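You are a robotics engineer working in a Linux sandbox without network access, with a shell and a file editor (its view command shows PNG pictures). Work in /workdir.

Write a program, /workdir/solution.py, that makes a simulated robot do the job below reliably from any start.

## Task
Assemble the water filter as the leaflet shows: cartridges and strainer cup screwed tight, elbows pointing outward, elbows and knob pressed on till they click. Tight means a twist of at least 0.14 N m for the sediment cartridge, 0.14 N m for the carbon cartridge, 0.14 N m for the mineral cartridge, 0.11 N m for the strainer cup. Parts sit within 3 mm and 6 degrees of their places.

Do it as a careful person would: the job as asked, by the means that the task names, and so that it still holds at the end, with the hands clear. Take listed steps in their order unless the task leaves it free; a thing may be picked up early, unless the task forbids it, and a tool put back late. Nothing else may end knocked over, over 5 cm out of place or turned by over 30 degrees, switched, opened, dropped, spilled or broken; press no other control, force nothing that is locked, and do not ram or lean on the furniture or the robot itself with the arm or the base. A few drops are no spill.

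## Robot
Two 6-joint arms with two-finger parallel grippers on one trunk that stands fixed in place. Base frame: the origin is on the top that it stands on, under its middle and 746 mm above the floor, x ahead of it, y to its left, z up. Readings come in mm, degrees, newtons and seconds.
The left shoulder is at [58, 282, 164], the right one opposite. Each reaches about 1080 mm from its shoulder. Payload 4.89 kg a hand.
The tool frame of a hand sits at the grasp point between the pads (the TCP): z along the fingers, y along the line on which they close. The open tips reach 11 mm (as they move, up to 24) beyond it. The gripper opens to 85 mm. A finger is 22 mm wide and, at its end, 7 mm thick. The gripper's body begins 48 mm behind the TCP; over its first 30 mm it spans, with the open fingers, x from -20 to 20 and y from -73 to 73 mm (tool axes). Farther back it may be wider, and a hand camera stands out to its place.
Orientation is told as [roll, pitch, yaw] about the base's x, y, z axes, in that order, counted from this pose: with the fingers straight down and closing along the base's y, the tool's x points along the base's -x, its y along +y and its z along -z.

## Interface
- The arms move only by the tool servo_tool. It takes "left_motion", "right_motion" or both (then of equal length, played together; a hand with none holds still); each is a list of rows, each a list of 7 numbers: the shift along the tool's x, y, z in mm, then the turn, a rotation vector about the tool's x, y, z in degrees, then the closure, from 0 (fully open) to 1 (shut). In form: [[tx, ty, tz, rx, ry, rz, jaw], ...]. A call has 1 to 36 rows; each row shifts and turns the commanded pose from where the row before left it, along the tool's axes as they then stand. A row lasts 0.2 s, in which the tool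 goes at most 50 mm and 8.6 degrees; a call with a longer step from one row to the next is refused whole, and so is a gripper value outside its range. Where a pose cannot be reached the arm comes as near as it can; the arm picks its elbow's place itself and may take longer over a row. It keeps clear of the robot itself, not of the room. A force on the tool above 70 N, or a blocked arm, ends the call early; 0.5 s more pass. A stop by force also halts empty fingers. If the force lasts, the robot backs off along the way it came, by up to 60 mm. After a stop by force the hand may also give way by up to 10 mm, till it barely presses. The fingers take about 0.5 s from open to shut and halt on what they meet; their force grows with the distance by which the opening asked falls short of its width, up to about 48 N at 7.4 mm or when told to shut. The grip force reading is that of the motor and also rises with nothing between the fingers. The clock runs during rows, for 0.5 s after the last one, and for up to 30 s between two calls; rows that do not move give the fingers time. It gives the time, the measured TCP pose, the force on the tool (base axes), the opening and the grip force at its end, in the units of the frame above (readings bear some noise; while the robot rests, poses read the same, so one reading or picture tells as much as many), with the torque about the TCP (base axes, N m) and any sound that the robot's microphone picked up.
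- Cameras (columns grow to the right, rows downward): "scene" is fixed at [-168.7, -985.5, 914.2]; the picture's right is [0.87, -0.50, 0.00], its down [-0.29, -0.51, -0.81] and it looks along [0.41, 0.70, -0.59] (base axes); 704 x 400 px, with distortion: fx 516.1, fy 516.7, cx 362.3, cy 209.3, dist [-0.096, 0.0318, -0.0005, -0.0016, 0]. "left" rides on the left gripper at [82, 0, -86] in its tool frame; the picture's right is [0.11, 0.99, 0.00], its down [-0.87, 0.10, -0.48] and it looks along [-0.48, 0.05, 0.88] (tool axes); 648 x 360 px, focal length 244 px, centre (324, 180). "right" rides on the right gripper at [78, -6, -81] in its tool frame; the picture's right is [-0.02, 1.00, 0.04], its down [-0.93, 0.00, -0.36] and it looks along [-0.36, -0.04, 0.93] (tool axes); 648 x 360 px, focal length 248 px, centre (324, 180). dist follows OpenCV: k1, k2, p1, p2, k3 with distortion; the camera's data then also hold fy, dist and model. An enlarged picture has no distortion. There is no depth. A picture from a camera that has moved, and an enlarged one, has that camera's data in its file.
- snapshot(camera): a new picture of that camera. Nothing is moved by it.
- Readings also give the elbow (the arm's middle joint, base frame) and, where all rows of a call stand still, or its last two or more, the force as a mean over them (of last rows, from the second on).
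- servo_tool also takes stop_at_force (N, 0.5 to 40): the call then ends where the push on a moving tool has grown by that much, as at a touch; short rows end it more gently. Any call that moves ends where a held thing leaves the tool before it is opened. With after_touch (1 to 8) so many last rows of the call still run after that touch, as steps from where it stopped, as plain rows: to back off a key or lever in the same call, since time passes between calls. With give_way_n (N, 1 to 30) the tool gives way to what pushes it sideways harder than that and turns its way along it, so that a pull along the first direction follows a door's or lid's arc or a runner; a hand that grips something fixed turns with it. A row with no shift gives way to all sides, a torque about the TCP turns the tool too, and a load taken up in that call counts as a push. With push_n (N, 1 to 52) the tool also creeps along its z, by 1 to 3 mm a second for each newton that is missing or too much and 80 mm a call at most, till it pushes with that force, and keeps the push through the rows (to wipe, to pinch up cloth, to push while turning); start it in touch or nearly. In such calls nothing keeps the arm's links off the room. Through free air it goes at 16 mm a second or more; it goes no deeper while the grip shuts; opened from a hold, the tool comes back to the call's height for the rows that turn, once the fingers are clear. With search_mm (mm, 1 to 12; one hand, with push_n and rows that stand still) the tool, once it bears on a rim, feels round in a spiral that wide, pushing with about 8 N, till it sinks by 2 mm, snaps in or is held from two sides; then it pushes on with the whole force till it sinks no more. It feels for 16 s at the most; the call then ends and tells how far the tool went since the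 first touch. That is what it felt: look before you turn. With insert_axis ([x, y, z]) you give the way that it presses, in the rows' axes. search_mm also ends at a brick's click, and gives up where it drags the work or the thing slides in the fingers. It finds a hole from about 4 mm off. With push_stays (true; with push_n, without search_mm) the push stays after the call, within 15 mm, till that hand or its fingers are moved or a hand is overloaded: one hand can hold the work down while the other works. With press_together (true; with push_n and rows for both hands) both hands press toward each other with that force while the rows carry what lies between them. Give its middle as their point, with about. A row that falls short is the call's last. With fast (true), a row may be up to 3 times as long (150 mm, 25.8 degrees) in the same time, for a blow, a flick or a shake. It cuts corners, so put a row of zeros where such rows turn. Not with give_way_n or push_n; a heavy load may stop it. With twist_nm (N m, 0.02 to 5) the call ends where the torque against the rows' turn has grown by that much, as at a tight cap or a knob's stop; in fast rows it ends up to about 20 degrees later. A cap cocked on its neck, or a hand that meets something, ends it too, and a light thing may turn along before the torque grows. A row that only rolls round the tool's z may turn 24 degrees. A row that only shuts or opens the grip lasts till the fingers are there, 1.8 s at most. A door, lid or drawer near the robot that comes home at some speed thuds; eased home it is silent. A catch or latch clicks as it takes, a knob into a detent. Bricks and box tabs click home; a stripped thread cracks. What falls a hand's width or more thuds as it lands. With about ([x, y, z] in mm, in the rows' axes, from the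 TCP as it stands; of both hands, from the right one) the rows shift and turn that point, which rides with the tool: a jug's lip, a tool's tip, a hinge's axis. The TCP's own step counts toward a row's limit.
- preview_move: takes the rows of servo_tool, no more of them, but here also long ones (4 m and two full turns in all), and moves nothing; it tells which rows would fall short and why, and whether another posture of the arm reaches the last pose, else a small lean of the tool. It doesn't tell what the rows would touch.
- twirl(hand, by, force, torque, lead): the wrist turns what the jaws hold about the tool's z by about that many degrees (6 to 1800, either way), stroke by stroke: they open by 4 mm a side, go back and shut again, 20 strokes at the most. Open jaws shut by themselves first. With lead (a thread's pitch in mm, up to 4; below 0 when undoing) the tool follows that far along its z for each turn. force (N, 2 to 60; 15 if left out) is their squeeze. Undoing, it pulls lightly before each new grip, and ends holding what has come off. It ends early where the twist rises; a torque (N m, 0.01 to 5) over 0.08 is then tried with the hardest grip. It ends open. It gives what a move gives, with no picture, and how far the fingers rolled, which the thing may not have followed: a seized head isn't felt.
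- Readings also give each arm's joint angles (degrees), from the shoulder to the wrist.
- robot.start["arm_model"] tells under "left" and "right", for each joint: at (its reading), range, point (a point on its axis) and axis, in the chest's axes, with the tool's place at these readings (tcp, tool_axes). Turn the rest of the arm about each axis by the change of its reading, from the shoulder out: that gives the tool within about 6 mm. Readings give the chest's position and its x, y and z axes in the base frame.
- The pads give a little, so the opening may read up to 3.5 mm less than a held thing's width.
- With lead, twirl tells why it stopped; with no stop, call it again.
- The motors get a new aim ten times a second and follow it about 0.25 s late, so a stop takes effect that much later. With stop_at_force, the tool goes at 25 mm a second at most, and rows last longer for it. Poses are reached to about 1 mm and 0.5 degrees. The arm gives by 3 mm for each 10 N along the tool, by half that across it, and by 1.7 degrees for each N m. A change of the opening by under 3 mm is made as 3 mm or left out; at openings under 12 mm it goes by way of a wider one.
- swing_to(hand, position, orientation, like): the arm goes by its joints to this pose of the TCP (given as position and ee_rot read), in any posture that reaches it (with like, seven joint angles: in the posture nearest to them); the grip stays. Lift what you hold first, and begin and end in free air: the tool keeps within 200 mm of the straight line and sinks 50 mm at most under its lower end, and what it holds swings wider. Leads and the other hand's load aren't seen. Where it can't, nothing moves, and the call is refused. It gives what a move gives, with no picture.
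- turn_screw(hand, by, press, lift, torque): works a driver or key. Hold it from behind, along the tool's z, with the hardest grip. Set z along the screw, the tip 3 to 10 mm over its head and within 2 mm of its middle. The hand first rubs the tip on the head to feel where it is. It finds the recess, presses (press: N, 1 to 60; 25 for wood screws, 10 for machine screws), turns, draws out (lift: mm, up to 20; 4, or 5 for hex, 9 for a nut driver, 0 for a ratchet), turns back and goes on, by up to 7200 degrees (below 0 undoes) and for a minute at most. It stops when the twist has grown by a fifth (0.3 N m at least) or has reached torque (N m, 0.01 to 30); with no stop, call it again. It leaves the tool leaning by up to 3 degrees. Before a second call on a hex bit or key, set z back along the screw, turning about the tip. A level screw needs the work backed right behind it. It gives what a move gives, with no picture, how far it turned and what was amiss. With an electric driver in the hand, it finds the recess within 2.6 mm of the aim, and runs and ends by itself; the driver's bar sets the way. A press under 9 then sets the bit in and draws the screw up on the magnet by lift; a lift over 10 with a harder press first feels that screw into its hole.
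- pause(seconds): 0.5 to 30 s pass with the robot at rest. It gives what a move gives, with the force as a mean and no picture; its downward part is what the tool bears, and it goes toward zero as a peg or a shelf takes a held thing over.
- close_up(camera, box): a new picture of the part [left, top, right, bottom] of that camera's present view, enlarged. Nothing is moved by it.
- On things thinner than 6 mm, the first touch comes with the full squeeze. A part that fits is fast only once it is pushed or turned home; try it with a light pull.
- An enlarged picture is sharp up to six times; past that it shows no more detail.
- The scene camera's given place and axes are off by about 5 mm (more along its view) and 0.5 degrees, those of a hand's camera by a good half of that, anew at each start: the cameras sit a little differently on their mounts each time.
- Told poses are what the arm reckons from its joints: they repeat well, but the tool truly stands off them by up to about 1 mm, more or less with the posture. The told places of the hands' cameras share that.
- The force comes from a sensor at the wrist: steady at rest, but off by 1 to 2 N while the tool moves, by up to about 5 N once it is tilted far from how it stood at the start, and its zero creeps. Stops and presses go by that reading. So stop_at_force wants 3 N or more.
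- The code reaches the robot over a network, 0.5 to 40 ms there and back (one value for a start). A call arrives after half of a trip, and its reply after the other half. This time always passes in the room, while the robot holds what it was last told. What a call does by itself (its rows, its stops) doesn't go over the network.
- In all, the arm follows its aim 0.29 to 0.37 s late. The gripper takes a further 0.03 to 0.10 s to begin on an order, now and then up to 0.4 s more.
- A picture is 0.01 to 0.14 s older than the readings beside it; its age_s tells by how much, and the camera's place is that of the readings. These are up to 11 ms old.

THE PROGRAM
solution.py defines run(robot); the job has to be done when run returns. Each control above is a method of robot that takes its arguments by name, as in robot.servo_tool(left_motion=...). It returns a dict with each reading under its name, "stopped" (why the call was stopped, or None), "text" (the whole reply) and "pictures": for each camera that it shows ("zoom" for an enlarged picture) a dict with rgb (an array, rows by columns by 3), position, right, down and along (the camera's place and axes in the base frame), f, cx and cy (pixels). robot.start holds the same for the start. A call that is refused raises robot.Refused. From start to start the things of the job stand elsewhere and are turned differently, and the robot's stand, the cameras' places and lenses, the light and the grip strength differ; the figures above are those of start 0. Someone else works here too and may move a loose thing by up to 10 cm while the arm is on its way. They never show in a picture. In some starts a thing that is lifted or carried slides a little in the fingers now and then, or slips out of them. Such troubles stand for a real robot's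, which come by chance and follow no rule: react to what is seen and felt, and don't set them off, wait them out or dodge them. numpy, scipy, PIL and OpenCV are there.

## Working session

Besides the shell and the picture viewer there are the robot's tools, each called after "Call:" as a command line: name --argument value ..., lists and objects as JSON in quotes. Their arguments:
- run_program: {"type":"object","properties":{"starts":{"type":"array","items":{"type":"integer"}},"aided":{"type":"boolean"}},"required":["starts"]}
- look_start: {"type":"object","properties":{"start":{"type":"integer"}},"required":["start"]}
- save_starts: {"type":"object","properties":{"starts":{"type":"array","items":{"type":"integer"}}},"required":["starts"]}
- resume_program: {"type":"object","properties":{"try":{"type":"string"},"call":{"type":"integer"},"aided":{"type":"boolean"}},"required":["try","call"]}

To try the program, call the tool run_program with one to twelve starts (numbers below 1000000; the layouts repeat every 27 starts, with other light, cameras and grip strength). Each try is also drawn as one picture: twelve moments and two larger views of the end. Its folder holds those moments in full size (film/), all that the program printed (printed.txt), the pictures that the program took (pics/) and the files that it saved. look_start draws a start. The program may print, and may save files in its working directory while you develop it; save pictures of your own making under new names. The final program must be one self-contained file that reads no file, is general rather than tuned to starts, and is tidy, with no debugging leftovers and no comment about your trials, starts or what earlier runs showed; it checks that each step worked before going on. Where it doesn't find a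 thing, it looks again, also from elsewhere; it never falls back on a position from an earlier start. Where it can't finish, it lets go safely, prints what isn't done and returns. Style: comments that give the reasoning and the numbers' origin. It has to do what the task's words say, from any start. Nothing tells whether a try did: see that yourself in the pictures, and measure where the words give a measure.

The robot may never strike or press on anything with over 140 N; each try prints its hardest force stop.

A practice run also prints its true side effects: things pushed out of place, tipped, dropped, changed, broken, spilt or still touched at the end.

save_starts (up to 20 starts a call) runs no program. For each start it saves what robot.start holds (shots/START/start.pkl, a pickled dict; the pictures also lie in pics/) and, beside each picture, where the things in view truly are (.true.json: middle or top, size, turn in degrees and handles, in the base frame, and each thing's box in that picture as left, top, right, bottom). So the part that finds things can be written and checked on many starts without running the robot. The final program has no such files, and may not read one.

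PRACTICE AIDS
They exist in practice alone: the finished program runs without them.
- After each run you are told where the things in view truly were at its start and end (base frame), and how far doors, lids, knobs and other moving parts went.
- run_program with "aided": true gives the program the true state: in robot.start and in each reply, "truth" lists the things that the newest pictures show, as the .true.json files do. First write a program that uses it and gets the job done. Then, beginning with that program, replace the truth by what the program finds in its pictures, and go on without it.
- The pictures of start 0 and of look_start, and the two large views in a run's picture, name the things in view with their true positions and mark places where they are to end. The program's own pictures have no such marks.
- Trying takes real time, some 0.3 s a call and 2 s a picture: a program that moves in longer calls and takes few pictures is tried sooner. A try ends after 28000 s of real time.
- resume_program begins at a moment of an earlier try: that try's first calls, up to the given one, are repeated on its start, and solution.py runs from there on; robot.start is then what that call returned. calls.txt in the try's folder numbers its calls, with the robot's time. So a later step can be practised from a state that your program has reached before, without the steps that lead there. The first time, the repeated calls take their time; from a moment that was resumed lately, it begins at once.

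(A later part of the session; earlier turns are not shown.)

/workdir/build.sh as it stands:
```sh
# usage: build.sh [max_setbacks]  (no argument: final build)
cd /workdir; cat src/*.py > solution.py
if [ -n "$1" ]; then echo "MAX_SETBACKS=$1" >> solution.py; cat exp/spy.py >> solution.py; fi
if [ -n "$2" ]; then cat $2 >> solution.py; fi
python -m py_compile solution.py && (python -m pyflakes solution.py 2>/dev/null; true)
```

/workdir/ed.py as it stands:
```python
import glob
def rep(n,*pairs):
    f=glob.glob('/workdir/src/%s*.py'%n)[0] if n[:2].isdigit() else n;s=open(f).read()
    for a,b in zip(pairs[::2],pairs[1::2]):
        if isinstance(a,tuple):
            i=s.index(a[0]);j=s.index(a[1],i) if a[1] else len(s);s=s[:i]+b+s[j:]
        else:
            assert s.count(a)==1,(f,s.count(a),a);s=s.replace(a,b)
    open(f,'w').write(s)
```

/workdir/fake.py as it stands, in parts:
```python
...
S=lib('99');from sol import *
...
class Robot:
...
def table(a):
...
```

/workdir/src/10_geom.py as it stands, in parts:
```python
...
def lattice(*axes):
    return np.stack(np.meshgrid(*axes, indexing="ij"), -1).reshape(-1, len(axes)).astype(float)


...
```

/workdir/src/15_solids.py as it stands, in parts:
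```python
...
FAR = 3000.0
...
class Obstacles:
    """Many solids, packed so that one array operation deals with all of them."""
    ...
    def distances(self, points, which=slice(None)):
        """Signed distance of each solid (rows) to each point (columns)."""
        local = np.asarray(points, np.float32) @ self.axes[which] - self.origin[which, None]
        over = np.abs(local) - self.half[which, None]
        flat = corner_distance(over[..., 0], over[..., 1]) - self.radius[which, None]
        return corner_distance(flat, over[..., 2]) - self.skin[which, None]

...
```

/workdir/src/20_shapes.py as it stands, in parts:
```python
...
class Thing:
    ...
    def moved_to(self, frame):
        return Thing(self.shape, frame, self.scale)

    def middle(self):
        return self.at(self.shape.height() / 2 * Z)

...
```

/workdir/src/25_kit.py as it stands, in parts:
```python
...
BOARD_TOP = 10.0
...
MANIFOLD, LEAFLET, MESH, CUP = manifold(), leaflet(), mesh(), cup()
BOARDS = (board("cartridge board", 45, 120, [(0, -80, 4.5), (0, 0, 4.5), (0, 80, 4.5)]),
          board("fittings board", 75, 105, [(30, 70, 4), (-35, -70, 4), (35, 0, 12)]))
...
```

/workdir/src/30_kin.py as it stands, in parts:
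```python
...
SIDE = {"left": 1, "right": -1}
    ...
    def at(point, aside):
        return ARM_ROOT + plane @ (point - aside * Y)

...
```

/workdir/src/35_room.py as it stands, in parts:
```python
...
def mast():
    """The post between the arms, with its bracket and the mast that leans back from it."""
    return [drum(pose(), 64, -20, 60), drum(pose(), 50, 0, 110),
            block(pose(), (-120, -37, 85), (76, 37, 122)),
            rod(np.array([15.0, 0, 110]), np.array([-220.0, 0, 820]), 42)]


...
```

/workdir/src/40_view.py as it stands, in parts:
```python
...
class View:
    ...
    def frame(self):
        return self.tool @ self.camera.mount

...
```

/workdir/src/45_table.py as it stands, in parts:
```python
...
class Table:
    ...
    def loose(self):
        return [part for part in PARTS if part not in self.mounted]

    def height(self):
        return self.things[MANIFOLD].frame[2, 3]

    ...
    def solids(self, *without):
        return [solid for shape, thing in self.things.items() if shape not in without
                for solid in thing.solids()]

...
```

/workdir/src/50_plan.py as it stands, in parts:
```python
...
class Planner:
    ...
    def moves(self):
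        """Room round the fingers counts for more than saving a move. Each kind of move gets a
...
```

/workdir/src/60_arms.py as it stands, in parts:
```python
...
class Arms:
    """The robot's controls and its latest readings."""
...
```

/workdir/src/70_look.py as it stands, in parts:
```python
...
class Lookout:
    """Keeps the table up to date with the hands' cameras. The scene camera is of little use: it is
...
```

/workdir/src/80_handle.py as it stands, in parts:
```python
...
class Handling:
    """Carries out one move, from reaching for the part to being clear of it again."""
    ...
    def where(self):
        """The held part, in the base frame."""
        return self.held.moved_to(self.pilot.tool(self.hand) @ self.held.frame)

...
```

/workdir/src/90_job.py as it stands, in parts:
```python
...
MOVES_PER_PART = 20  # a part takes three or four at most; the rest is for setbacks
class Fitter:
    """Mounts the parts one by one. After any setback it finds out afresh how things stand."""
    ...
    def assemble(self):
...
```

View /tmp/o.png

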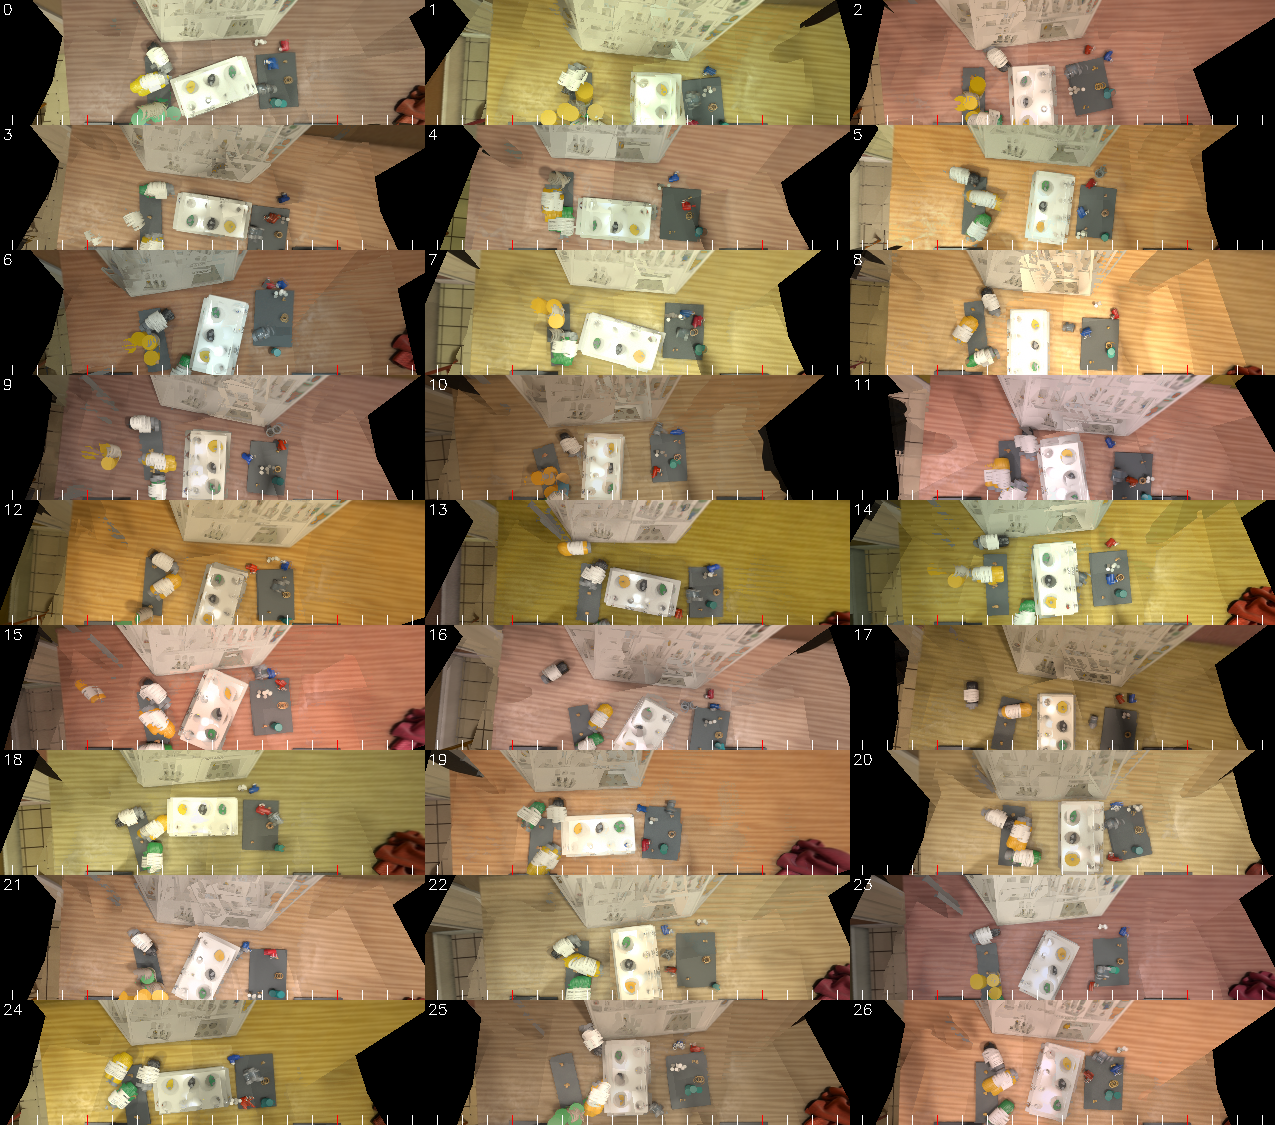

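```bash
cd /workdir && cat src/25_kit.py | sed -n 1,129p; cat fake.py
```

```text
# ---------------------------------------------------------------------------
# The kit. Its sizes, at scale 1, were measured in close-ups.
# ---------------------------------------------------------------------------

DECK = 34.0  # height of the manifold's top
DISC = 2.0  # thickness of the coloured discs on it
BOARD_TOP = 10.0
# The manifold's studs: x, y, radius, height; and the radius and colour of the disc round each.
STUDS = [(-80, 28, 5.3, 15, 29, "yellow"), (0, 28, 5.3, 15, 29, "black"),
         (80, 28, 5.3, 15, 29, "green"), (-102, -42, 4.8, 14.5, 16, "red"),
         (102, -42, 4.8, 14.5, 16, "blue"), (36, -42, 3.3, 12.3, 12, "grey")]
SPOUT_END = np.array([22.1, 0, 27.5])  # on an elbow
# An elbow lies on its collar and its head, with the spout down to one side or straight up.
ELBOW_SIDES = [rot(Y, lean) @ rot(Z, roll) for lean, roll in ((94, 82), (94, -82), (92, 180))]


class Part(Shape):
    """A loose part. Its foot goes to `seat` on the manifold, where it is "screwed", "pressed" or
    just "set". Less than `entry` above that, it has got past the rim of its port. Fingers may take
    it at the `grip_heights`; the first is best, with their tips `inset` beyond it."""

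    def __init__(self, name, spacing, seat, fastening, entry, grip_heights, inset):
        super().__init__(name, spacing)
        self.seat, self.fastening, self.entry = np.array(seat), fastening, entry
        self.grip_heights, self.inset = grip_heights, inset
        self.spout = None  # if it has one, along its x: the heading wanted on the manifold

    def rests(self):
        """The ways in which it comes to rest, close enough together for a fit to take over."""
        yaws = [rot(Z, yaw) for yaw in range(0, 360, 12)]
        ends = [np.eye(3)] if self is MESH else [np.eye(3), rot(Y, 180)]
        if self.spout is None:
            return ends + [yaw @ rot(X, 90) for yaw in yaws]
        return [yaw @ rest for yaw in yaws for rest in ends + ELBOW_SIDES]


def cartridge(name, colour, x):
    part = Part(f"{name} cartridge", 4, (x, 28, DECK + DISC + 1), "screwed",
                entry=11.2, grip_heights=(96, 78, 55, 32), inset=12)
    part.add_turned(pose(), [(7, 0, None), (19.8, 0, "grey"), (19.8, 13.2, colour),
                             (24.2, 18, colour), (24.2, 29.8, "white"), (24.2, 70.2, colour),
                             (24.5, 104, colour), (21, 110, colour), (0, 110, None)])
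    return part


def mesh():
    part = Part("mesh strainer", 1.5, (-36, -42, DECK), "set",
                entry=5, grip_heights=(25, 16), inset=7)
    part.add_turned(pose(), [(0, 0, "white"), (5.7, 0, None), (7, 1.4, "white"), (7, 5, "grey"),
                             (7, 27, "white"), (7, 30.6, None), (5.7, 32, "white"), (0, 32, None)])
    return part


def cup():
    part = Part("strainer cup", 2, (-36, -42, DECK), "screwed",
                entry=8.5, grip_heights=(30, 21), inset=11)
    part.add_turned(pose(), [(12, 0, None), (16.8, 0, "grey"), (16.8, 12, None), (16, 12, None),
                             (15.9, 35, "grey"), (15.9, 40.2, None), (13.5, 42, "grey"),
                             (0, 42, None)])
    return part


def elbow(colour, x):
    part = Part(f"{colour} elbow", 2, (x, -42, DECK + DISC), "pressed",
                entry=6, grip_heights=(28, 24, 20, 6), inset=10)
    part.add_turned(pose(), [(5.3, 0, colour), (11.3, 0, colour), (11.3, 14, None),
                             (9.7, 14, colour), (9.7, 34.6, colour), (6.4, 38, colour),
                             (0, 38, None)])
    part.add_turned(pose(rot(Y, 90), SPOUT_END * Z), [
        (7.8, 5, colour), (7.8, 19.3, None), (6.8, 19.3, None), (6.8, 22.1, None), (0, 22.1, None)])
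    part.spout = 0 if x > 0 else 180
    return part


def knob():
    part = Part("flow knob", 2, (36, -42, DECK + DISC), "pressed",
                entry=6, grip_heights=(20, 16), inset=9)
    part.add_turned(pose(), [(0, 0, "teal"), (11, 0, "teal"), (11, 11.2, "teal"),
                             (14.7, 11.2, "teal"), (14.9, 23.4, None), (13.1, 26, "teal"),
                             (0, 26, None)])
    return part


def manifold():
    shape = Shape("manifold", 3)
    shape.add_slab(pose(place=31.5 * Z), 129.7, 69.7, 31.5)  # its rounded rim shows at this height
    shape.surface = shape.edges[:, :3] * [132 / 129.7, 72 / 69.7, 0]
    shape.solids += [block(pose(), (-126, -66, 0), (126, 66, DECK)),
                     block(pose(), (-132, -72, 0), (132, 72, 6))]
    shape.add_spots(lattice(np.arange(-120, 121, 20), [-13], [DECK]), "white")
    for x, y, radius, height, disc, colour in STUDS:
        shape.add_turned(pose(place=(x, y, DECK)), [
            (disc, 0, None), (disc, DISC, colour), (radius, DISC, None), (radius, height, None),
            (0, height, None)])
    shape.add_turned(pose(place=(-36, -42, DECK)),
                     [(11.6, 0, None), (11.6, 10.4, None), (8.5, 10.4, None)])
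    return shape


def board(name, half_x, half_y, pegs):
    shape = Shape(name, 4)
    shape.add_slab(pose(place=BOARD_TOP * Z), half_x, half_y, BOARD_TOP)
    shape.add_spots(lattice(spaced(8 - half_x, half_x - 8, 25), spaced(8 - half_y, half_y - 8, 25),
                            [BOARD_TOP]), "grey")
    for x, y, radius in pegs:
        shape.add_turned(pose(place=(x, y, BOARD_TOP)),
                         [(radius, 0, None), (radius, 7, None), (0, 7, None)])
    return shape


def leaflet():
    """An A3 sheet that leans back by 30 degrees, with steps for the stand behind it."""
    shape, sheet = Shape("leaflet", 6), pose(rot(X, 60), (0, 75, 135))
    shape.add_slab(sheet, 210, 150, 20)
    shape.add_spots(carry(sheet, lattice(spaced(-200, 200, 25), [-140, 0, 140], [0])), "grey")
    shape.solids += [block(pose(), (-210, front, 0), (210, 195, 1.7 * front))
                     for front in range(20, 141, 30)]
    return shape


MANIFOLD, LEAFLET, MESH, CUP = manifold(), leaflet(), mesh(), cup()
BOARDS = (board("cartridge board", 45, 120, [(0, -80, 4.5), (0, 0, 4.5), (0, 80, 4.5)]),
          board("fittings board", 75, 105, [(30, 70, 4), (-35, -70, 4), (35, 0, 12)]))
# In the leaflet's order.
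PARTS = (cartridge("sediment", "yellow", -80), cartridge("carbon", "black", 0),
         cartridge("mineral", "green", 80), MESH, CUP, elbow("red", -102), elbow("blue", 102),
         knob())
# kinematic dry run of the whole job: fake.py layout[:seed] ...
from dev import *
S=lib('99');from sol import *
SH=shapes(S);lens={'left':np.array([82,0,-86.]),'right':np.array([78,-6,-81.])}
class Robot:
    class Refused(Exception): pass
    def __init__(s):
        s.t={h:tool_pose(h,resting_joints()) for h in HANDS};s.w={h:85. for h in HANDS};s.start=s.read();s.rows=0
        s.start['pictures']={h:dict(position=carry(s.t[h],lens[h]),right=s.t[h][:3,:3]@[0,1,0],down=s.t[h][:3,:3]@[-.9,0,-.436],along=s.t[h][:3,:3]@[-.436,0,.9],f=245,rgb=np.zeros((360,648,3))) for h in HANDS}
    def read(s):
        r=dict(stopped=None,text='')
        for h in HANDS: r.update({h+'_position':s.t[h][:3,3],h+'_ee_rot':Rotation.from_matrix(s.t[h][:3,:3]@DOWN).as_euler('xyz',degrees=True),h+'_gripper_width':s.w[h],h+'_contact_force':[0,0,0],h+'_torque':[0,0,0]})
        for h in HANDS:
            q=joints_for(h,s.t[h])
            if q is not None: r[h+'_joint angles']=np.insert(q,2,0)
        return r
    def servo_tool(s,**k):
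        h='left' if 'left_motion' in k else 'right'
        for r in k[h+'_motion']: s.t[h]=s.t[h]@pose(rot_by(np.array(r[3:6])),r[:3]);s.w[h]=85*(1-r[6]);s.rows+=1
        return s.read()
    def preview_move(s,**k): return dict(text='')
def out(x): sys.stdout.write(x);sys.stdout.flush()
def _pr(x): out('<%s>'%x);S.MOVES_PER_PART=0
S.print=_pr
def survey(s): s.table.surveyed=True
Survey.carry_out=survey;Lookout.inspect=lambda s,h,sh:s.table.things[sh];Lookout.inspect_hold=lambda s,h,held,*a,**k:held;Lookout.inspect_seat=lambda s,h,p:s.table.seated(p)
Handling.squeeze=lambda s:s.pilot.jaws(s.hand,s.grip.width);Handling.press=Handling.sink=lambda s:None
Handling.touch_down=lambda s,tool,h:s.pilot.line(s.hand,tool)
def screw(s):
    n=3*len(s.stroke_poses()[0])-3
    if n<60: out('arc%d'%n)
Handling.screw=screw
_p=Handling.perform;G={}
def perform(s):
    m=s.move;g=m.grip;T=s.table;tl=lambda f:angle_between(g.tool(f)[:3,2],-Z);t0=time.process_time()-G['t']
    if G.get('p')!=s.part: out(' '+s.part.name[:2]+':');G['p']=s.part
    out('%s%s%s%s%s'%(m.hand[0].upper(),m.swivel or '','' if m.kind=='mount' else 'SLIDE' if m.kind=='slide' else 's' if m.goal[2,2]>.9 else 'l','' if g.opening-g.width>11 or m.kind=='slide' else '!%.1f'%((g.opening-g.width)/2),'' if t0<8 else '[%.0fs]'%t0))
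    try: _p(s)
    except NoWay: out('NOWAY');raise
    finally: G['t']=time.process_time()
Handling.perform=perform
def table(a):
    s,_,seed=a.partition(':');T=Table();T.surveyed=True
    for k,v in pickle.load(open('tables/%s.pkl'%s,'rb')).items():T.note(Thing(SH[k],*v))
    if seed:
        d=np.random.default_rng(int(seed)*100+int(s))
        for p in PARTS:
            t=T.things[p]
            for _ in range(200):
                turn=rot(Z,d.uniform(0,360))@(t.frame[:3,:3] if p.spout is None or t.lean()<5 else ELBOW_SIDES[d.integers(2)]);xy=t.middle()+d.uniform(0,100)*rot(Z,d.uniform(0,360))[0]
                on=any(Obstacles(T.things[b].solids()[:1]).distances([[*xy[:2],T.height()+5]])[0,0]<0 for b in BOARDS)
                n=t.moved_to(shifted(t.resting(turn),[*xy[:2],T.height()+on*10*T.scale()]))
                if Obstacles(T.solids(p)+mast()+feet()+T.walls()).distances(n.surface()+Z).min()>0 and xy[0]>120: T.note(n);break
    return T
if __name__=='__main__':
  for a in sys.argv[1:]:
    S.MOVES_PER_PART=9;R=Robot();F=Fitter(R);F.table.__dict__=table(a).__dict__;F.pilot.draw_in=lambda:None
    out(a);G['t']=t0=time.process_time();F.assemble();out(' => %s %.0fs\n'%([p.name for p in F.table.loose()] or 'ok',time.process_time()-t0))
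```

```bash
cd /workdir && sed -n 1,121p src/20_shapes.py | grep -v '^$'; sed -n 40,87p src/15_solids.py | grep -v '^$'
```

```text
# ---------------------------------------------------------------------------
# What the things look like
# ---------------------------------------------------------------------------
class Shape:
    """A thing's edges, colours and solids in its own frame, whose origin is under its foot."""
    def __init__(self, name, spacing):
        self.name, self.spacing = name, spacing  # spacing: mm between the samples of an edge
        self.edges = np.zeros((0, 6))  # point, direction
        self.flanks = np.zeros((0, 8))  # of round faces: point on the axis, axis, radius, taper
        self.spots, self.paints = np.zeros((0, 3)), []
        self.surface, self.solids = np.zeros((1, 3)), []
    def add_slab(self, frame, half_x, half_y, thickness):
        """A slab whose top face lies round the frame's origin."""
        self.solids.append(block(frame, (-half_x, -half_y, -thickness), (half_x, half_y, 0)))
        signs = ((1, 1), (-1, 1), (-1, -1), (1, -1))
        corners = carry(frame, [(x * half_x, y * half_y, 0) for x, y in signs])
        for a, b in zip(corners, np.roll(corners, 1, axis=0)):
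            edge = [[*point, *unit(b - a)] for point in between(a, b, self.spacing)]
            self.edges = np.r_[self.edges, edge]
    def add_ring(self, frame, radius, z):
        out = spokes(max(12, round(math.tau * radius / self.spacing)))
        ring = np.c_[carry(frame, radius * out + z * Z), np.cross(Z, out) @ frame[:3, :3].T]
        self.edges = np.r_[self.edges, ring]
    def add_spots(self, points, paint):
        self.spots = np.r_[self.spots, points]
        self.paints += [paint] * len(points)
    def add_turned(self, frame, outline):
        """A body of revolution about the frame's z. The outline runs upward by its corners
        (radius, z, paint of the face that follows); every corner shows as a ring."""
        for (r0, z0, paint), (r1, z1, _) in zip(outline, outline[1:] + outline[-1:]):
            if r0:
                self.add_ring(frame, r0, z0)
            if z1 > z0:
                taper = (r1 - r0) / (z1 - z0)
                self.solids.append(drum(frame, (r0 + r1) / 2, z0, z1, taper))
                for r, z in between((r0, z0), (r1, z1), self.spacing):
                    flank = [*carry(frame, z * Z), *frame[:3, 2], r, taper]
                    self.flanks = np.r_[self.flanks, [flank]]
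                for r, z in spaced((r0, z0), (r1, z1), 2.5 * self.spacing):
                    self.surface = np.r_[self.surface, carry(frame, r * spokes(24) + z * Z)]
            if paint:
                for r, z in between((r0, z0), (r1, z1), 3 * self.spacing):
                    circle = r * spokes(math.ceil(2 * r / self.spacing))
                    self.add_spots(carry(frame, circle + z * Z), paint)
    def height(self):
        return self.edges[:, 2].max()
    def outline(self, eyes):
        """Edge points, their directions and whether they show, for each of several eyes. A round
        face adds the two lines along which the line of sight grazes it."""
        foot, axis, radius, taper = np.split(self.flanks, [3, 6, 7], axis=1)
        sight = eyes[:, None] - foot
        along = (sight * axis).sum(axis=-1, keepdims=True)
        toward = sight - along * axis
        distance = np.maximum(np.linalg.norm(toward, axis=-1, keepdims=True), 1e-6)
        cosine = (radius + taper * along) / distance
        grazed = np.abs(cosine[..., 0]) < 1
        aside = np.sqrt(np.maximum(1 - cosine ** 2, 0)) * np.cross(axis, unit(toward))
        rows = [np.broadcast_to(self.edges, (len(eyes), *self.edges.shape))]
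        for out in (cosine * unit(toward) + aside, cosine * unit(toward) - aside):
            rows.append(np.concatenate([foot + radius * out, unit(axis + taper * out)], axis=-1))
        points, directions = np.split(np.concatenate(rows, axis=1), 2, axis=-1)
        shows = np.c_[np.ones((len(eyes), len(self.edges)), bool), grazed, grazed]
        return points, directions, shows & self.in_sight(points, eyes)
    def in_sight(self, points, eyes):
        points, eyes = np.broadcast_arrays(points, eyes[:, None])
        hidden = Obstacles(self.solids).hide(points.reshape(-1, 3), eyes.reshape(-1, 3))
        return ~hidden.reshape(points.shape[:2])
def spokes(count):
    angles = np.arange(count) * math.tau / count
    return np.c_[np.cos(angles), np.sin(angles), np.zeros(count)]
def between(a, b, step):
    points = spaced(np.array(a, float), b, step)
    return (points[1:] + points[:-1]) / 2
class Thing:
    """A shape at a place. The whole kit comes larger or smaller by one common scale."""
    def __init__(self, shape, frame, scale):
        self.shape, self.frame, self.scale = shape, frame, scale
    def at(self, points):
        return carry(self.frame, self.scale * np.asarray(points, float))
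    def moved_to(self, frame):
        return Thing(self.shape, frame, self.scale)
    def middle(self):
        return self.at(self.shape.height() / 2 * Z)
    def surface(self):
        return self.at(self.shape.surface)
    def resting(self, turn):
        """Its frame when it is turned so and rests on the base frame's origin."""
        tipped = self.moved_to(pose(turn))
        return pose(turn, -np.r_[tipped.middle()[:2], tipped.surface()[:, 2].min()])
    def balls(self):
        return np.c_[self.surface(), np.full(len(self.shape.surface), 2)]
    def lean(self):
        return angle_between(self.frame[:3, 2], Z)
    def solids(self, padding=0.0):
        return [solid.placed(self.frame, self.scale, padding) for solid in self.shape.solids]
    return np.sqrt(np.maximum(a, 0) ** 2 + np.maximum(b, 0) ** 2) + np.minimum(np.maximum(a, b), 0)
class Obstacles:
    """Many solids, packed so that one array operation deals with all of them."""
    def __init__(self, solids):
        self.axes = np.array([s.frame[:3, :3] for s in solids], np.float32)
        self.origin = np.array([s.frame[:3, 3] @ s.frame[:3, :3] for s in solids], np.float32)
        self.half = np.array([s.half for s in solids], np.float32)
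        self.radius, self.skin, self.taper = np.array(
            [(s.radius, s.skin, s.taper) for s in solids], np.float32).T
    def distances(self, points, which=slice(None)):
        """Signed distance of each solid (rows) to each point (columns)."""
        local = np.asarray(points, np.float32) @ self.axes[which] - self.origin[which, None]
        over = np.abs(local) - self.half[which, None]
        flat = corner_distance(over[..., 0], over[..., 1]) - self.radius[which, None]
        return corner_distance(flat, over[..., 2]) - self.skin[which, None]
    def gap(self, balls, enough=30.0):
        """The least room between these balls (x, y, z, radius) and the solids, up to `enough`."""
        middle = balls[:, :3].mean(axis=0)
        extent = (np.linalg.norm(balls[:, :3] - middle, axis=1) + balls[:, 3]).max()
        near = self.distances(middle[None])[:, 0] < extent + enough
        if not near.any():
            return enough
        return min(enough, float((self.distances(balls[:, :3], near) - balls[:, 3]).min()))
    def hide(self, points, eyes, shrink=0.1):
        """Which points a solid hides from their eyes. Solids shrink a little, so that points on
        their surface stay in sight."""
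        start = np.asarray(points, np.float32) @ self.axes - self.origin[:, None]
        way = np.asarray(eyes - points, np.float32) @ self.axes + np.float32(1e-6)
        is_round = ~self.half[:, :2].any(axis=1)
        extent = self.half + self.skin[:, None] - shrink + np.outer(is_round, [FAR, FAR, 0])
        middle, spread = -start / way, extent[:, None].astype(np.float32) / np.abs(way)
        enter = np.maximum.reduce([*(middle - spread).T, 0 * middle.T[0]]).T
        leave = np.minimum.reduce([*(middle + spread).T, 0 * middle.T[0] + 1]).T
        # Along the line, (distance from the axis)^2 - (the cone's radius)^2 is a t^2 + 2 b t + c.
        girth = np.where(is_round, self.radius + self.skin - shrink, 2 * FAR)[:, None]
        girth = girth + self.taper[:, None] * start[..., 2]
        growth = self.taper[:, None] * way[..., 2]
        a = way[..., 0] ** 2 + way[..., 1] ** 2 - growth ** 2
        b = start[..., 0] * way[..., 0] + start[..., 1] * way[..., 1] - girth * growth
        c = start[..., 0] ** 2 + start[..., 1] ** 2 - girth ** 2
        t = np.array([enter, leave, np.clip(-b / np.maximum(a, 1e-6), enter, leave)])
        return ((enter < leave) & ((a * t + 2 * b) * t + c < 0).any(axis=0)).any(axis=0)
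```

```bash
cd /workdir && export OMP_NUM_THREADS=1 OPENBLAS_NUM_THREADS=1 && cat dev.py | head -30 && cat > risk.py <<'EOF'
# how near the left edge cartridges are carried
from fake import *
import fake
fake.out=lambda x:O.append(x);O=[];R_=[]
_c=Handling.carry_over;_f=Arms.follow;P=[]
def follow(s,h,poses,*a,**k): P.extend(poses);return _f(s,h,poses,*a,**k)
Arms.follow=follow
def co(s,frame,height):
    P.clear();_c(s,frame,height);y0=s.table.things[MANIFOLD].frame[1,3]
    m=np.array([s.held.moved_to(p@s.held.frame).middle() for p in P])
    R_.append((np.exp(-(600+y0-m[:,1])/90).mean(),m[:,2].mean(),len(P)));O.append('(%d,%d)'%((m[:,1]-y0).max(),m[:,2].max()))
Handling.carry_over=co
_a=Fitter.advance
class Done(Exception): pass
def adv(s,part,ch):
    if part is MESH: raise Done
    _a(s,part,ch)
Fitter.advance=adv
for a in sys.argv[1:]:
    S.MOVES_PER_PART=9;R=Robot();F=Fitter(R);F.table.__dict__=table(a).__dict__;F.pilot.draw_in=lambda:None;O.clear();G['t']=time.process_time()
    try: F.assemble();O.append('FAIL')
    except Done: pass
    sys.stdout.write(a+''.join(O)+'\n');sys.stdout.flush()
r=np.array(R_);sys.stdout.write('carries %d risk %.2f height %.0f rows %.0f\n'%(len(r),r[:,0].sum(),r[:,1].mean(),r[:,2].mean()))
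EOF
time (python risk.py $(seq 0 2 26) > /tmp/a.txt 2>&1 & sleep 5; python risk.py $(seq 1 2 26) > /tmp/b.txt 2>&1; wait); cat /tmp/a.txt /tmp/b.txt
```

```text
import pickle,glob,numpy as np,cv2,json
def load(d):
    D=pickle.load(open(d+'/meta.pkl','rb'));fs=sorted(glob.glob(d+'/pics/*_zoom.png'))
    assert len(fs)==len(D['meta']),(len(fs),len(D['meta']))
    for m,f in zip(D['meta'],fs): m['rgb']=cv2.imread(f)[...,::-1].copy()
    return D
def ortho(ms,xr,yr,z,mmpp):
    xs=np.arange(xr[1],xr[0],-mmpp);ys=np.arange(yr[1],yr[0],-mmpp);out=np.zeros((len(xs),len(ys),3),'u1')
    P=np.stack([*np.meshgrid(xs,ys,indexing='ij'),np.full(out.shape[:2],z)],-1)
    for p in ms:
        q=(P-p['position'])@np.c_[p['right'],p['down'],p['along']]
        u=(p['cx']+p['f']*q[...,0]/q[...,2]-.5).astype('f4');v=(p['cy']+p['f']*q[...,1]/q[...,2]-.5).astype('f4')
        ok=(u>=0)&(v>=0)&(u<=647)&(v<=359); out[ok]=cv2.remap(p['rgb'],u,v,cv2.INTER_LINEAR)[ok]
    return out
def show(ims,cols,f='/tmp/a.png'):
    h=max(i.shape[0] for i in ims);w=max(i.shape[1] for i in ims);rows=-(-len(ims)//cols);W=np.zeros((rows*h,cols*w,3),'u1')
    for k,i in enumerate(ims): W[k//cols*h:k//cols*h+i.shape[0],k%cols*w:k%cols*w+i.shape[1]]=i if i.ndim==3 else i[...,None]
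    cv2.imwrite(f,W[...,::-1])
def mosaic(ms):
    f=min(m['f'] for m in ms)
    lo=np.min([-np.array([m['cx'],m['cy']])*f/m['f'] for m in ms],0);hi=np.max([(np.array(m['rgb'].shape[1::-1])-[m['cx'],m['cy']])*f/m['f'] for m in ms],0)
    sz=tuple(np.round(hi-lo).astype(int));out=np.zeros((sz[1],sz[0],3),'u1')
    for m in ms:
        k=f/m['f'];o=(.5-np.array([m['cx'],m['cy']]))*k-lo-.5
        cv2.warpAffine(m['rgb'],np.array([[k,0,o[0]],[0,k,o[1]]]),sz,out,borderMode=cv2.BORDER_TRANSPARENT)
    return dict(ms[0],rgb=out,f=f,cx=-lo[0],cy=-lo[1])
def get(D,h,tag): return mosaic([m for m in D['meta'] if m['hand']==h and m['tag']==tag])
STARTS=[0,1,2,3,4,5,6,8,9,10,12,17]
import types,sys,time,os
def lib(upto='59'):
0 se:Ls(382,97)L(382,134) ca:Ls(382,81)L(382,134) mi:L(215,247)
2 se:L(236,133) ca:Ls(383,169)L(382,133) mi:Ll(382,56)Ls(389,131)L(382,133)
4 se:Rs(246,532)R(-76,134) ca:L(213,134) mi:Ls(372,83)L(372,134)
6 se:L(259,133) ca:Ls(425,79)L(425,133) mi:Ls(430,195)L(425,139)
8 se:Ls(362,75)L(362,127) ca:Ls(362,84)L(366,197) mi:Rs(177,192)R(-25,223)
10 se:Ls(382,88)L(382,128) ca:Ls(382,90)L(386,199) mi:Ll(382,57)Ls(386,172)L(387,200)
12 ma:RSLIDE se:Ls(210,119)L(149,129) ca:Ls(409,177)L(409,129) mi:L(286,155)
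14 se:Ls(392,139)L(392,133) ca:Ll(393,89)Ls(409,169)L(392,133) mi:Ls(392,180)L(392,134)
16 ma:RSLIDE[57s] se:Ls(175,163)L(126,124) ca:Ls(427,112)L(426,124) mi:Ls(426,96)L(426,128)
18 se:Ls(180,90)L(77,124) ca:Ls(400,174)L(401,240) mi:Ls(184,174)L(57,124)
20 se:Ls(467,189)L(464,148) ca:Ls(424,140)L(424,136) mi:Ls(424,237)L(424,147)
22 se:Ls(434,137)L(434,137) ca:Ls(393,97)L(393,133) mi:Ls(393,80)L(393,134)
24 se:Ls(396,100)L(396,136) ca:Ls(396,91)L(402,249) mi:Ls(396,99)L(403,263)
26 se:Ls(430,134)L(430,138) ca:Ls(410,80)L(410,133) mi:Ls(430,80)L(430,133)
carries 82 risk 3.15 height 113 rows 23
1 ma:RSLIDE[62s] se:L(323,164) ca:Rs(344,103)L(178,142) mi:Ls(275,88)L(178,142)
3 se:Ll(438,91)Ls(438,80)L(438,136) ca:Rs(295,137)R(5,215) mi:Ls(398,98)L(398,132)
5 se:Ls(449,133)L(449,126) ca:Ls(450,173)L(449,126) mi:Ls(449,93)L(449,127)
7 se:L(248,136) ca:L(246,139) mi:R35s(204,192)R(88,155)
9 se:Ls(380,141)L(379,137) ca:Ls(379,180)L(381,210) mi:Ls(380,122)L(382,214)
11 ma:RSLIDE[28s] se:Ls(365,133)L(365,136) ca:Ll(365,52)Ls(367,85)L(367,215) mi:Ls(367,157)L(368,255)
13 se:Ls(353,163)L(353,125) ca:Ls(353,74)L(355,249) mi:Ll(353,82)Rs(353,191)R(-26,125)
15 se:Ls(421,139)L(420,146) ca:Ls(420,83)L(420,136) mi:Ls(420,99)L(420,136)
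17 se:Ls(451,91)L(451,123) ca:Ls(342,82)L(333,200) mi:Ls(331,82)L(333,200)
19 se:Ll(367,101)Ls(368,87)L(367,129) ca:Ls(368,167)L(372,237) mi:Ls(367,135)L(373,240)
21 se:L(189,146) ca:Ls(410,158)L(408,130) mi:L(223,130)
23 se:L(220,138) ca:Ls(404,111)L(403,122) mi:Ls(406,89)L(403,122)
25 se:Ll(133,92)Ls(152,83)L(133,136) ca:Ls(333,131)L(333,136) mi:L(202,207)
carries 76 risk 2.70 height 113 rows 24
real	3m54.424s
user	6m56.108s
sys	0m2.978s
```

```bash
cd /workdir && export OMP_NUM_THREADS=1 OPENBLAS_NUM_THREADS=1 && python - <<'EOF'
from ed import rep
rep('50','''        """Places on the bare table, roomy and near ones first, out of the shoulders' swing."""
        table = self.table
        places = lattice(np.arange(200, 620, 20), SIDE[hand] * np.arange(-100, 521, 20),
                         [table.height()])
        things, walls = Obstacles(table.solids(self.part) + mast()), Obstacles(table.walls())
        clear = np.minimum(things.distances(places + 5 * Z).min(axis=0),
                           walls.distances(places).min(axis=0) - 120)
''','''        """Places on the table or between the pegs of the cartridges' board, out of the shoulders'
        swing. Roomy and near ones come first, and those far from the table's left end: that is
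        only about 600 mm from the manifold, and a part that slips out may roll half as far."""
        def clearance(places, *without):
            things = Obstacles(table.solids(self.part, *without) + mast())
            return np.minimum(things.distances(places + 5 * Z).min(axis=0),
                              Obstacles(table.walls()).distances(places).min(axis=0) - 120)

        table = self.table
        places = lattice(np.arange(200, 620, 20), SIDE[hand] * np.arange(-100, 521, 20),
                         [table.height()])
        clear = clearance(places)
        if BOARDS[0] in table.things:
            on_board = table.things[BOARDS[0]].at(lattice([-12, 0, 12], [-40, 40], [BOARD_TOP]))
            places, clear = np.r_[places, on_board], np.r_[clear, clearance(on_board, BOARDS[0])]
        outward = np.maximum(places[:, 1] - table.things[MANIFOLD].frame[1, 3] - 200, 0)
''','''        worth = np.where((clear > 42) & (from_root > 265), np.minimum(clear, 100) - way / 10, -FAR)
''','''        worth = np.minimum(clear, 100) - 0.1 * way - 0.7 * outward
        worth[(clear < 42) | (from_root < 265)] = -FAR
''')
EOF
grep -n "ARM_ROOT =" src/*.py
time (python risk.py $(seq 0 2 26) > /tmp/a.txt 2>&1 & sleep 5; python risk.py $(seq 1 2 26) > /tmp/b.txt 2>&1; wait); cat /tmp/a.txt /tmp/b.txt
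```

```text
src/30_kin.py:14:ARM_ROOT = np.array([60.0, 420.0, 164.0])
0 se:Ls(246,188)L(102,134) ca:Ls(216,139)L(102,134) mi:L(215,247)
2 se:L(236,133) ca:Ls(163,169)L(142,133) mi:Ll(172,135)Ls(144,81)L(122,133)
4 se:Rs(246,532)R(-76,134) ca:L(213,134) mi:Ls(229,181)L(229,134)
6 se:L(259,133) ca:Ls(231,176)L(145,133) mi:Ls(238,155)L(238,142)
8 se:Ls(252,133)L(229,132) ca:Ls(207,124)L(206,207) mi:Rs(177,192)R(-25,223)
10 se:Ls(215,149)R(-29,128) ca:Ls(143,78)L(142,199) mi:Ll(175,90)Rs(123,240)R(-21,214)
12 ma:RSLIDE se:Ls(210,119)L(149,129) ca:Ls(223,177)L(129,129) mi:L(286,155)
14 se:Ls(293,179)L(226,133) ca:Ll(245,60)Ls(271,139)L(226,133) mi:Ls(223,167)L(223,138)
16 ma:RSLIDE[46s] se:Ls(175,163)L(126,124) ca:Ls(352,152)L(186,124) mi:Ls(213,96)L(126,124)
18 se:Ls(180,90)L(77,124) ca:Ls(288,134)L(57,124) mi:Ls(184,174)L(57,124)
20 se:Ls(367,189)L(364,147) ca:Ls(308,180)L(144,136) mi:Ls(228,110)L(144,254)
22 se:Ls(197,137)L(133,133) ca:Ls(277,98)L(133,133) mi:Ls(243,177)L(226,133)
24 se:Ls(283,220)L(83,136) ca:Ls(161,250)L(116,136) mi:Ls(278,139)L(235,233)
26 se:Ls(206,140)L(150,133) ca:Ls(240,80)L(150,133) mi:Ls(211,135)L(150,133)
carries 82 risk 0.68 height 119 rows 22
1 ma:RSLIDE[53s] se:L(323,164) ca:Rs(344,103)L(178,142) mi:Ls(275,88)L(178,142)
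3 se:Ll(222,58)R35s(158,187)R(-74,132) ca:Rs(297,177)L(235,135) mi:Ls(237,138)L(236,132)
5 se:Ls(263,213)L(149,126) ca:Ls(330,173)L(149,126) mi:Ls(270,93)L(169,126)
7 se:L(248,136) ca:L(246,139) mi:R35s(247,237)L(244,134)
9 se:Ls(243,181)L(203,134) ca:Ls(252,140)L(209,133) mi:Ls(226,166)L(203,133)
11 ma:RSLIDE[22s] se:Ls(259,173)L(229,131) ca:Ll(204,56)Ls(204,87)L(204,130) mi:Ls(235,161)L(201,132)
13 se:Ls(261,163)L(200,125) ca:Ls(215,171)L(215,214) mi:Ll(215,85)Ls(215,124)L(215,222)
15 se:Ls(209,199)L(120,137) ca:Ls(239,141)L(234,136) mi:Ls(248,139)L(216,137)
17 se:Ls(226,91)L(185,120) ca:Ls(332,82)L(196,120) mi:Ls(223,122)L(185,207)
19 se:Ll(197,87)Ls(348,157)L(347,129) ca:Ls(159,247)L(67,129) mi:Ls(259,175)L(188,239)
21 se:L(189,146) ca:Ls(239,198)L(128,130) mi:L(223,130)
23 se:L(220,138) ca:Ls(247,151)L(123,122) mi:Ls(242,98)L(235,122)
25 se:Ll(234,62)Rs(240,203)L(234,136) ca:Ls(234,134)L(234,136) mi:L(202,207)
carries 76 risk 0.75 height 115 rows 21
real	3m14.208s
user	5m44.403s
sys	0m2.516s
```

```bash
cd /workdir && python - <<'EOF'
from ed import rep
rep('90','''MOVES_PER_PART = 20  # a part takes three or four at most; the rest is for setbacks
''','''MOVES_PER_PART = 20  # a part takes three or four at most; the rest is for setbacks
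VAIN_SURVEYS = 5  # a part that so many surveys in a row don't find is no longer on the table
''','''        self.lookout = Lookout(self.pilot)
''','''        self.lookout = Lookout(self.pilot)
        self.vain_surveys = 0
''','''        if part not in self.table.things:
            raise''','''        self.vain_surveys = 0 if part in self.table.things else self.vain_surveys + 1
        if self.vain_surveys:
            raise''','''        while self.table.loose() and max(moves.values(), default=0) < MOVES_PER_PART:
            part = self.table.loose()[0]
''','''        while self.table.loose():
            part = self.table.loose()[0]
            if moves[part] >= MOVES_PER_PART or self.vain_surveys >= VAIN_SURVEYS:
                break
''')
EOF
sh build.sh 12; cat sm.sh
```

```text
# sm.sh run : setbacks and ends
for d in runs/$1_start*; do echo "== ${d#*start} moves $(grep -c ^MOVE $d/log.txt) $(grep ^END $d/log.txt)"; grep '^!!\|MISSING' $d/log.txt | grep -v 'is assembled' | cut -c1-130; done
```

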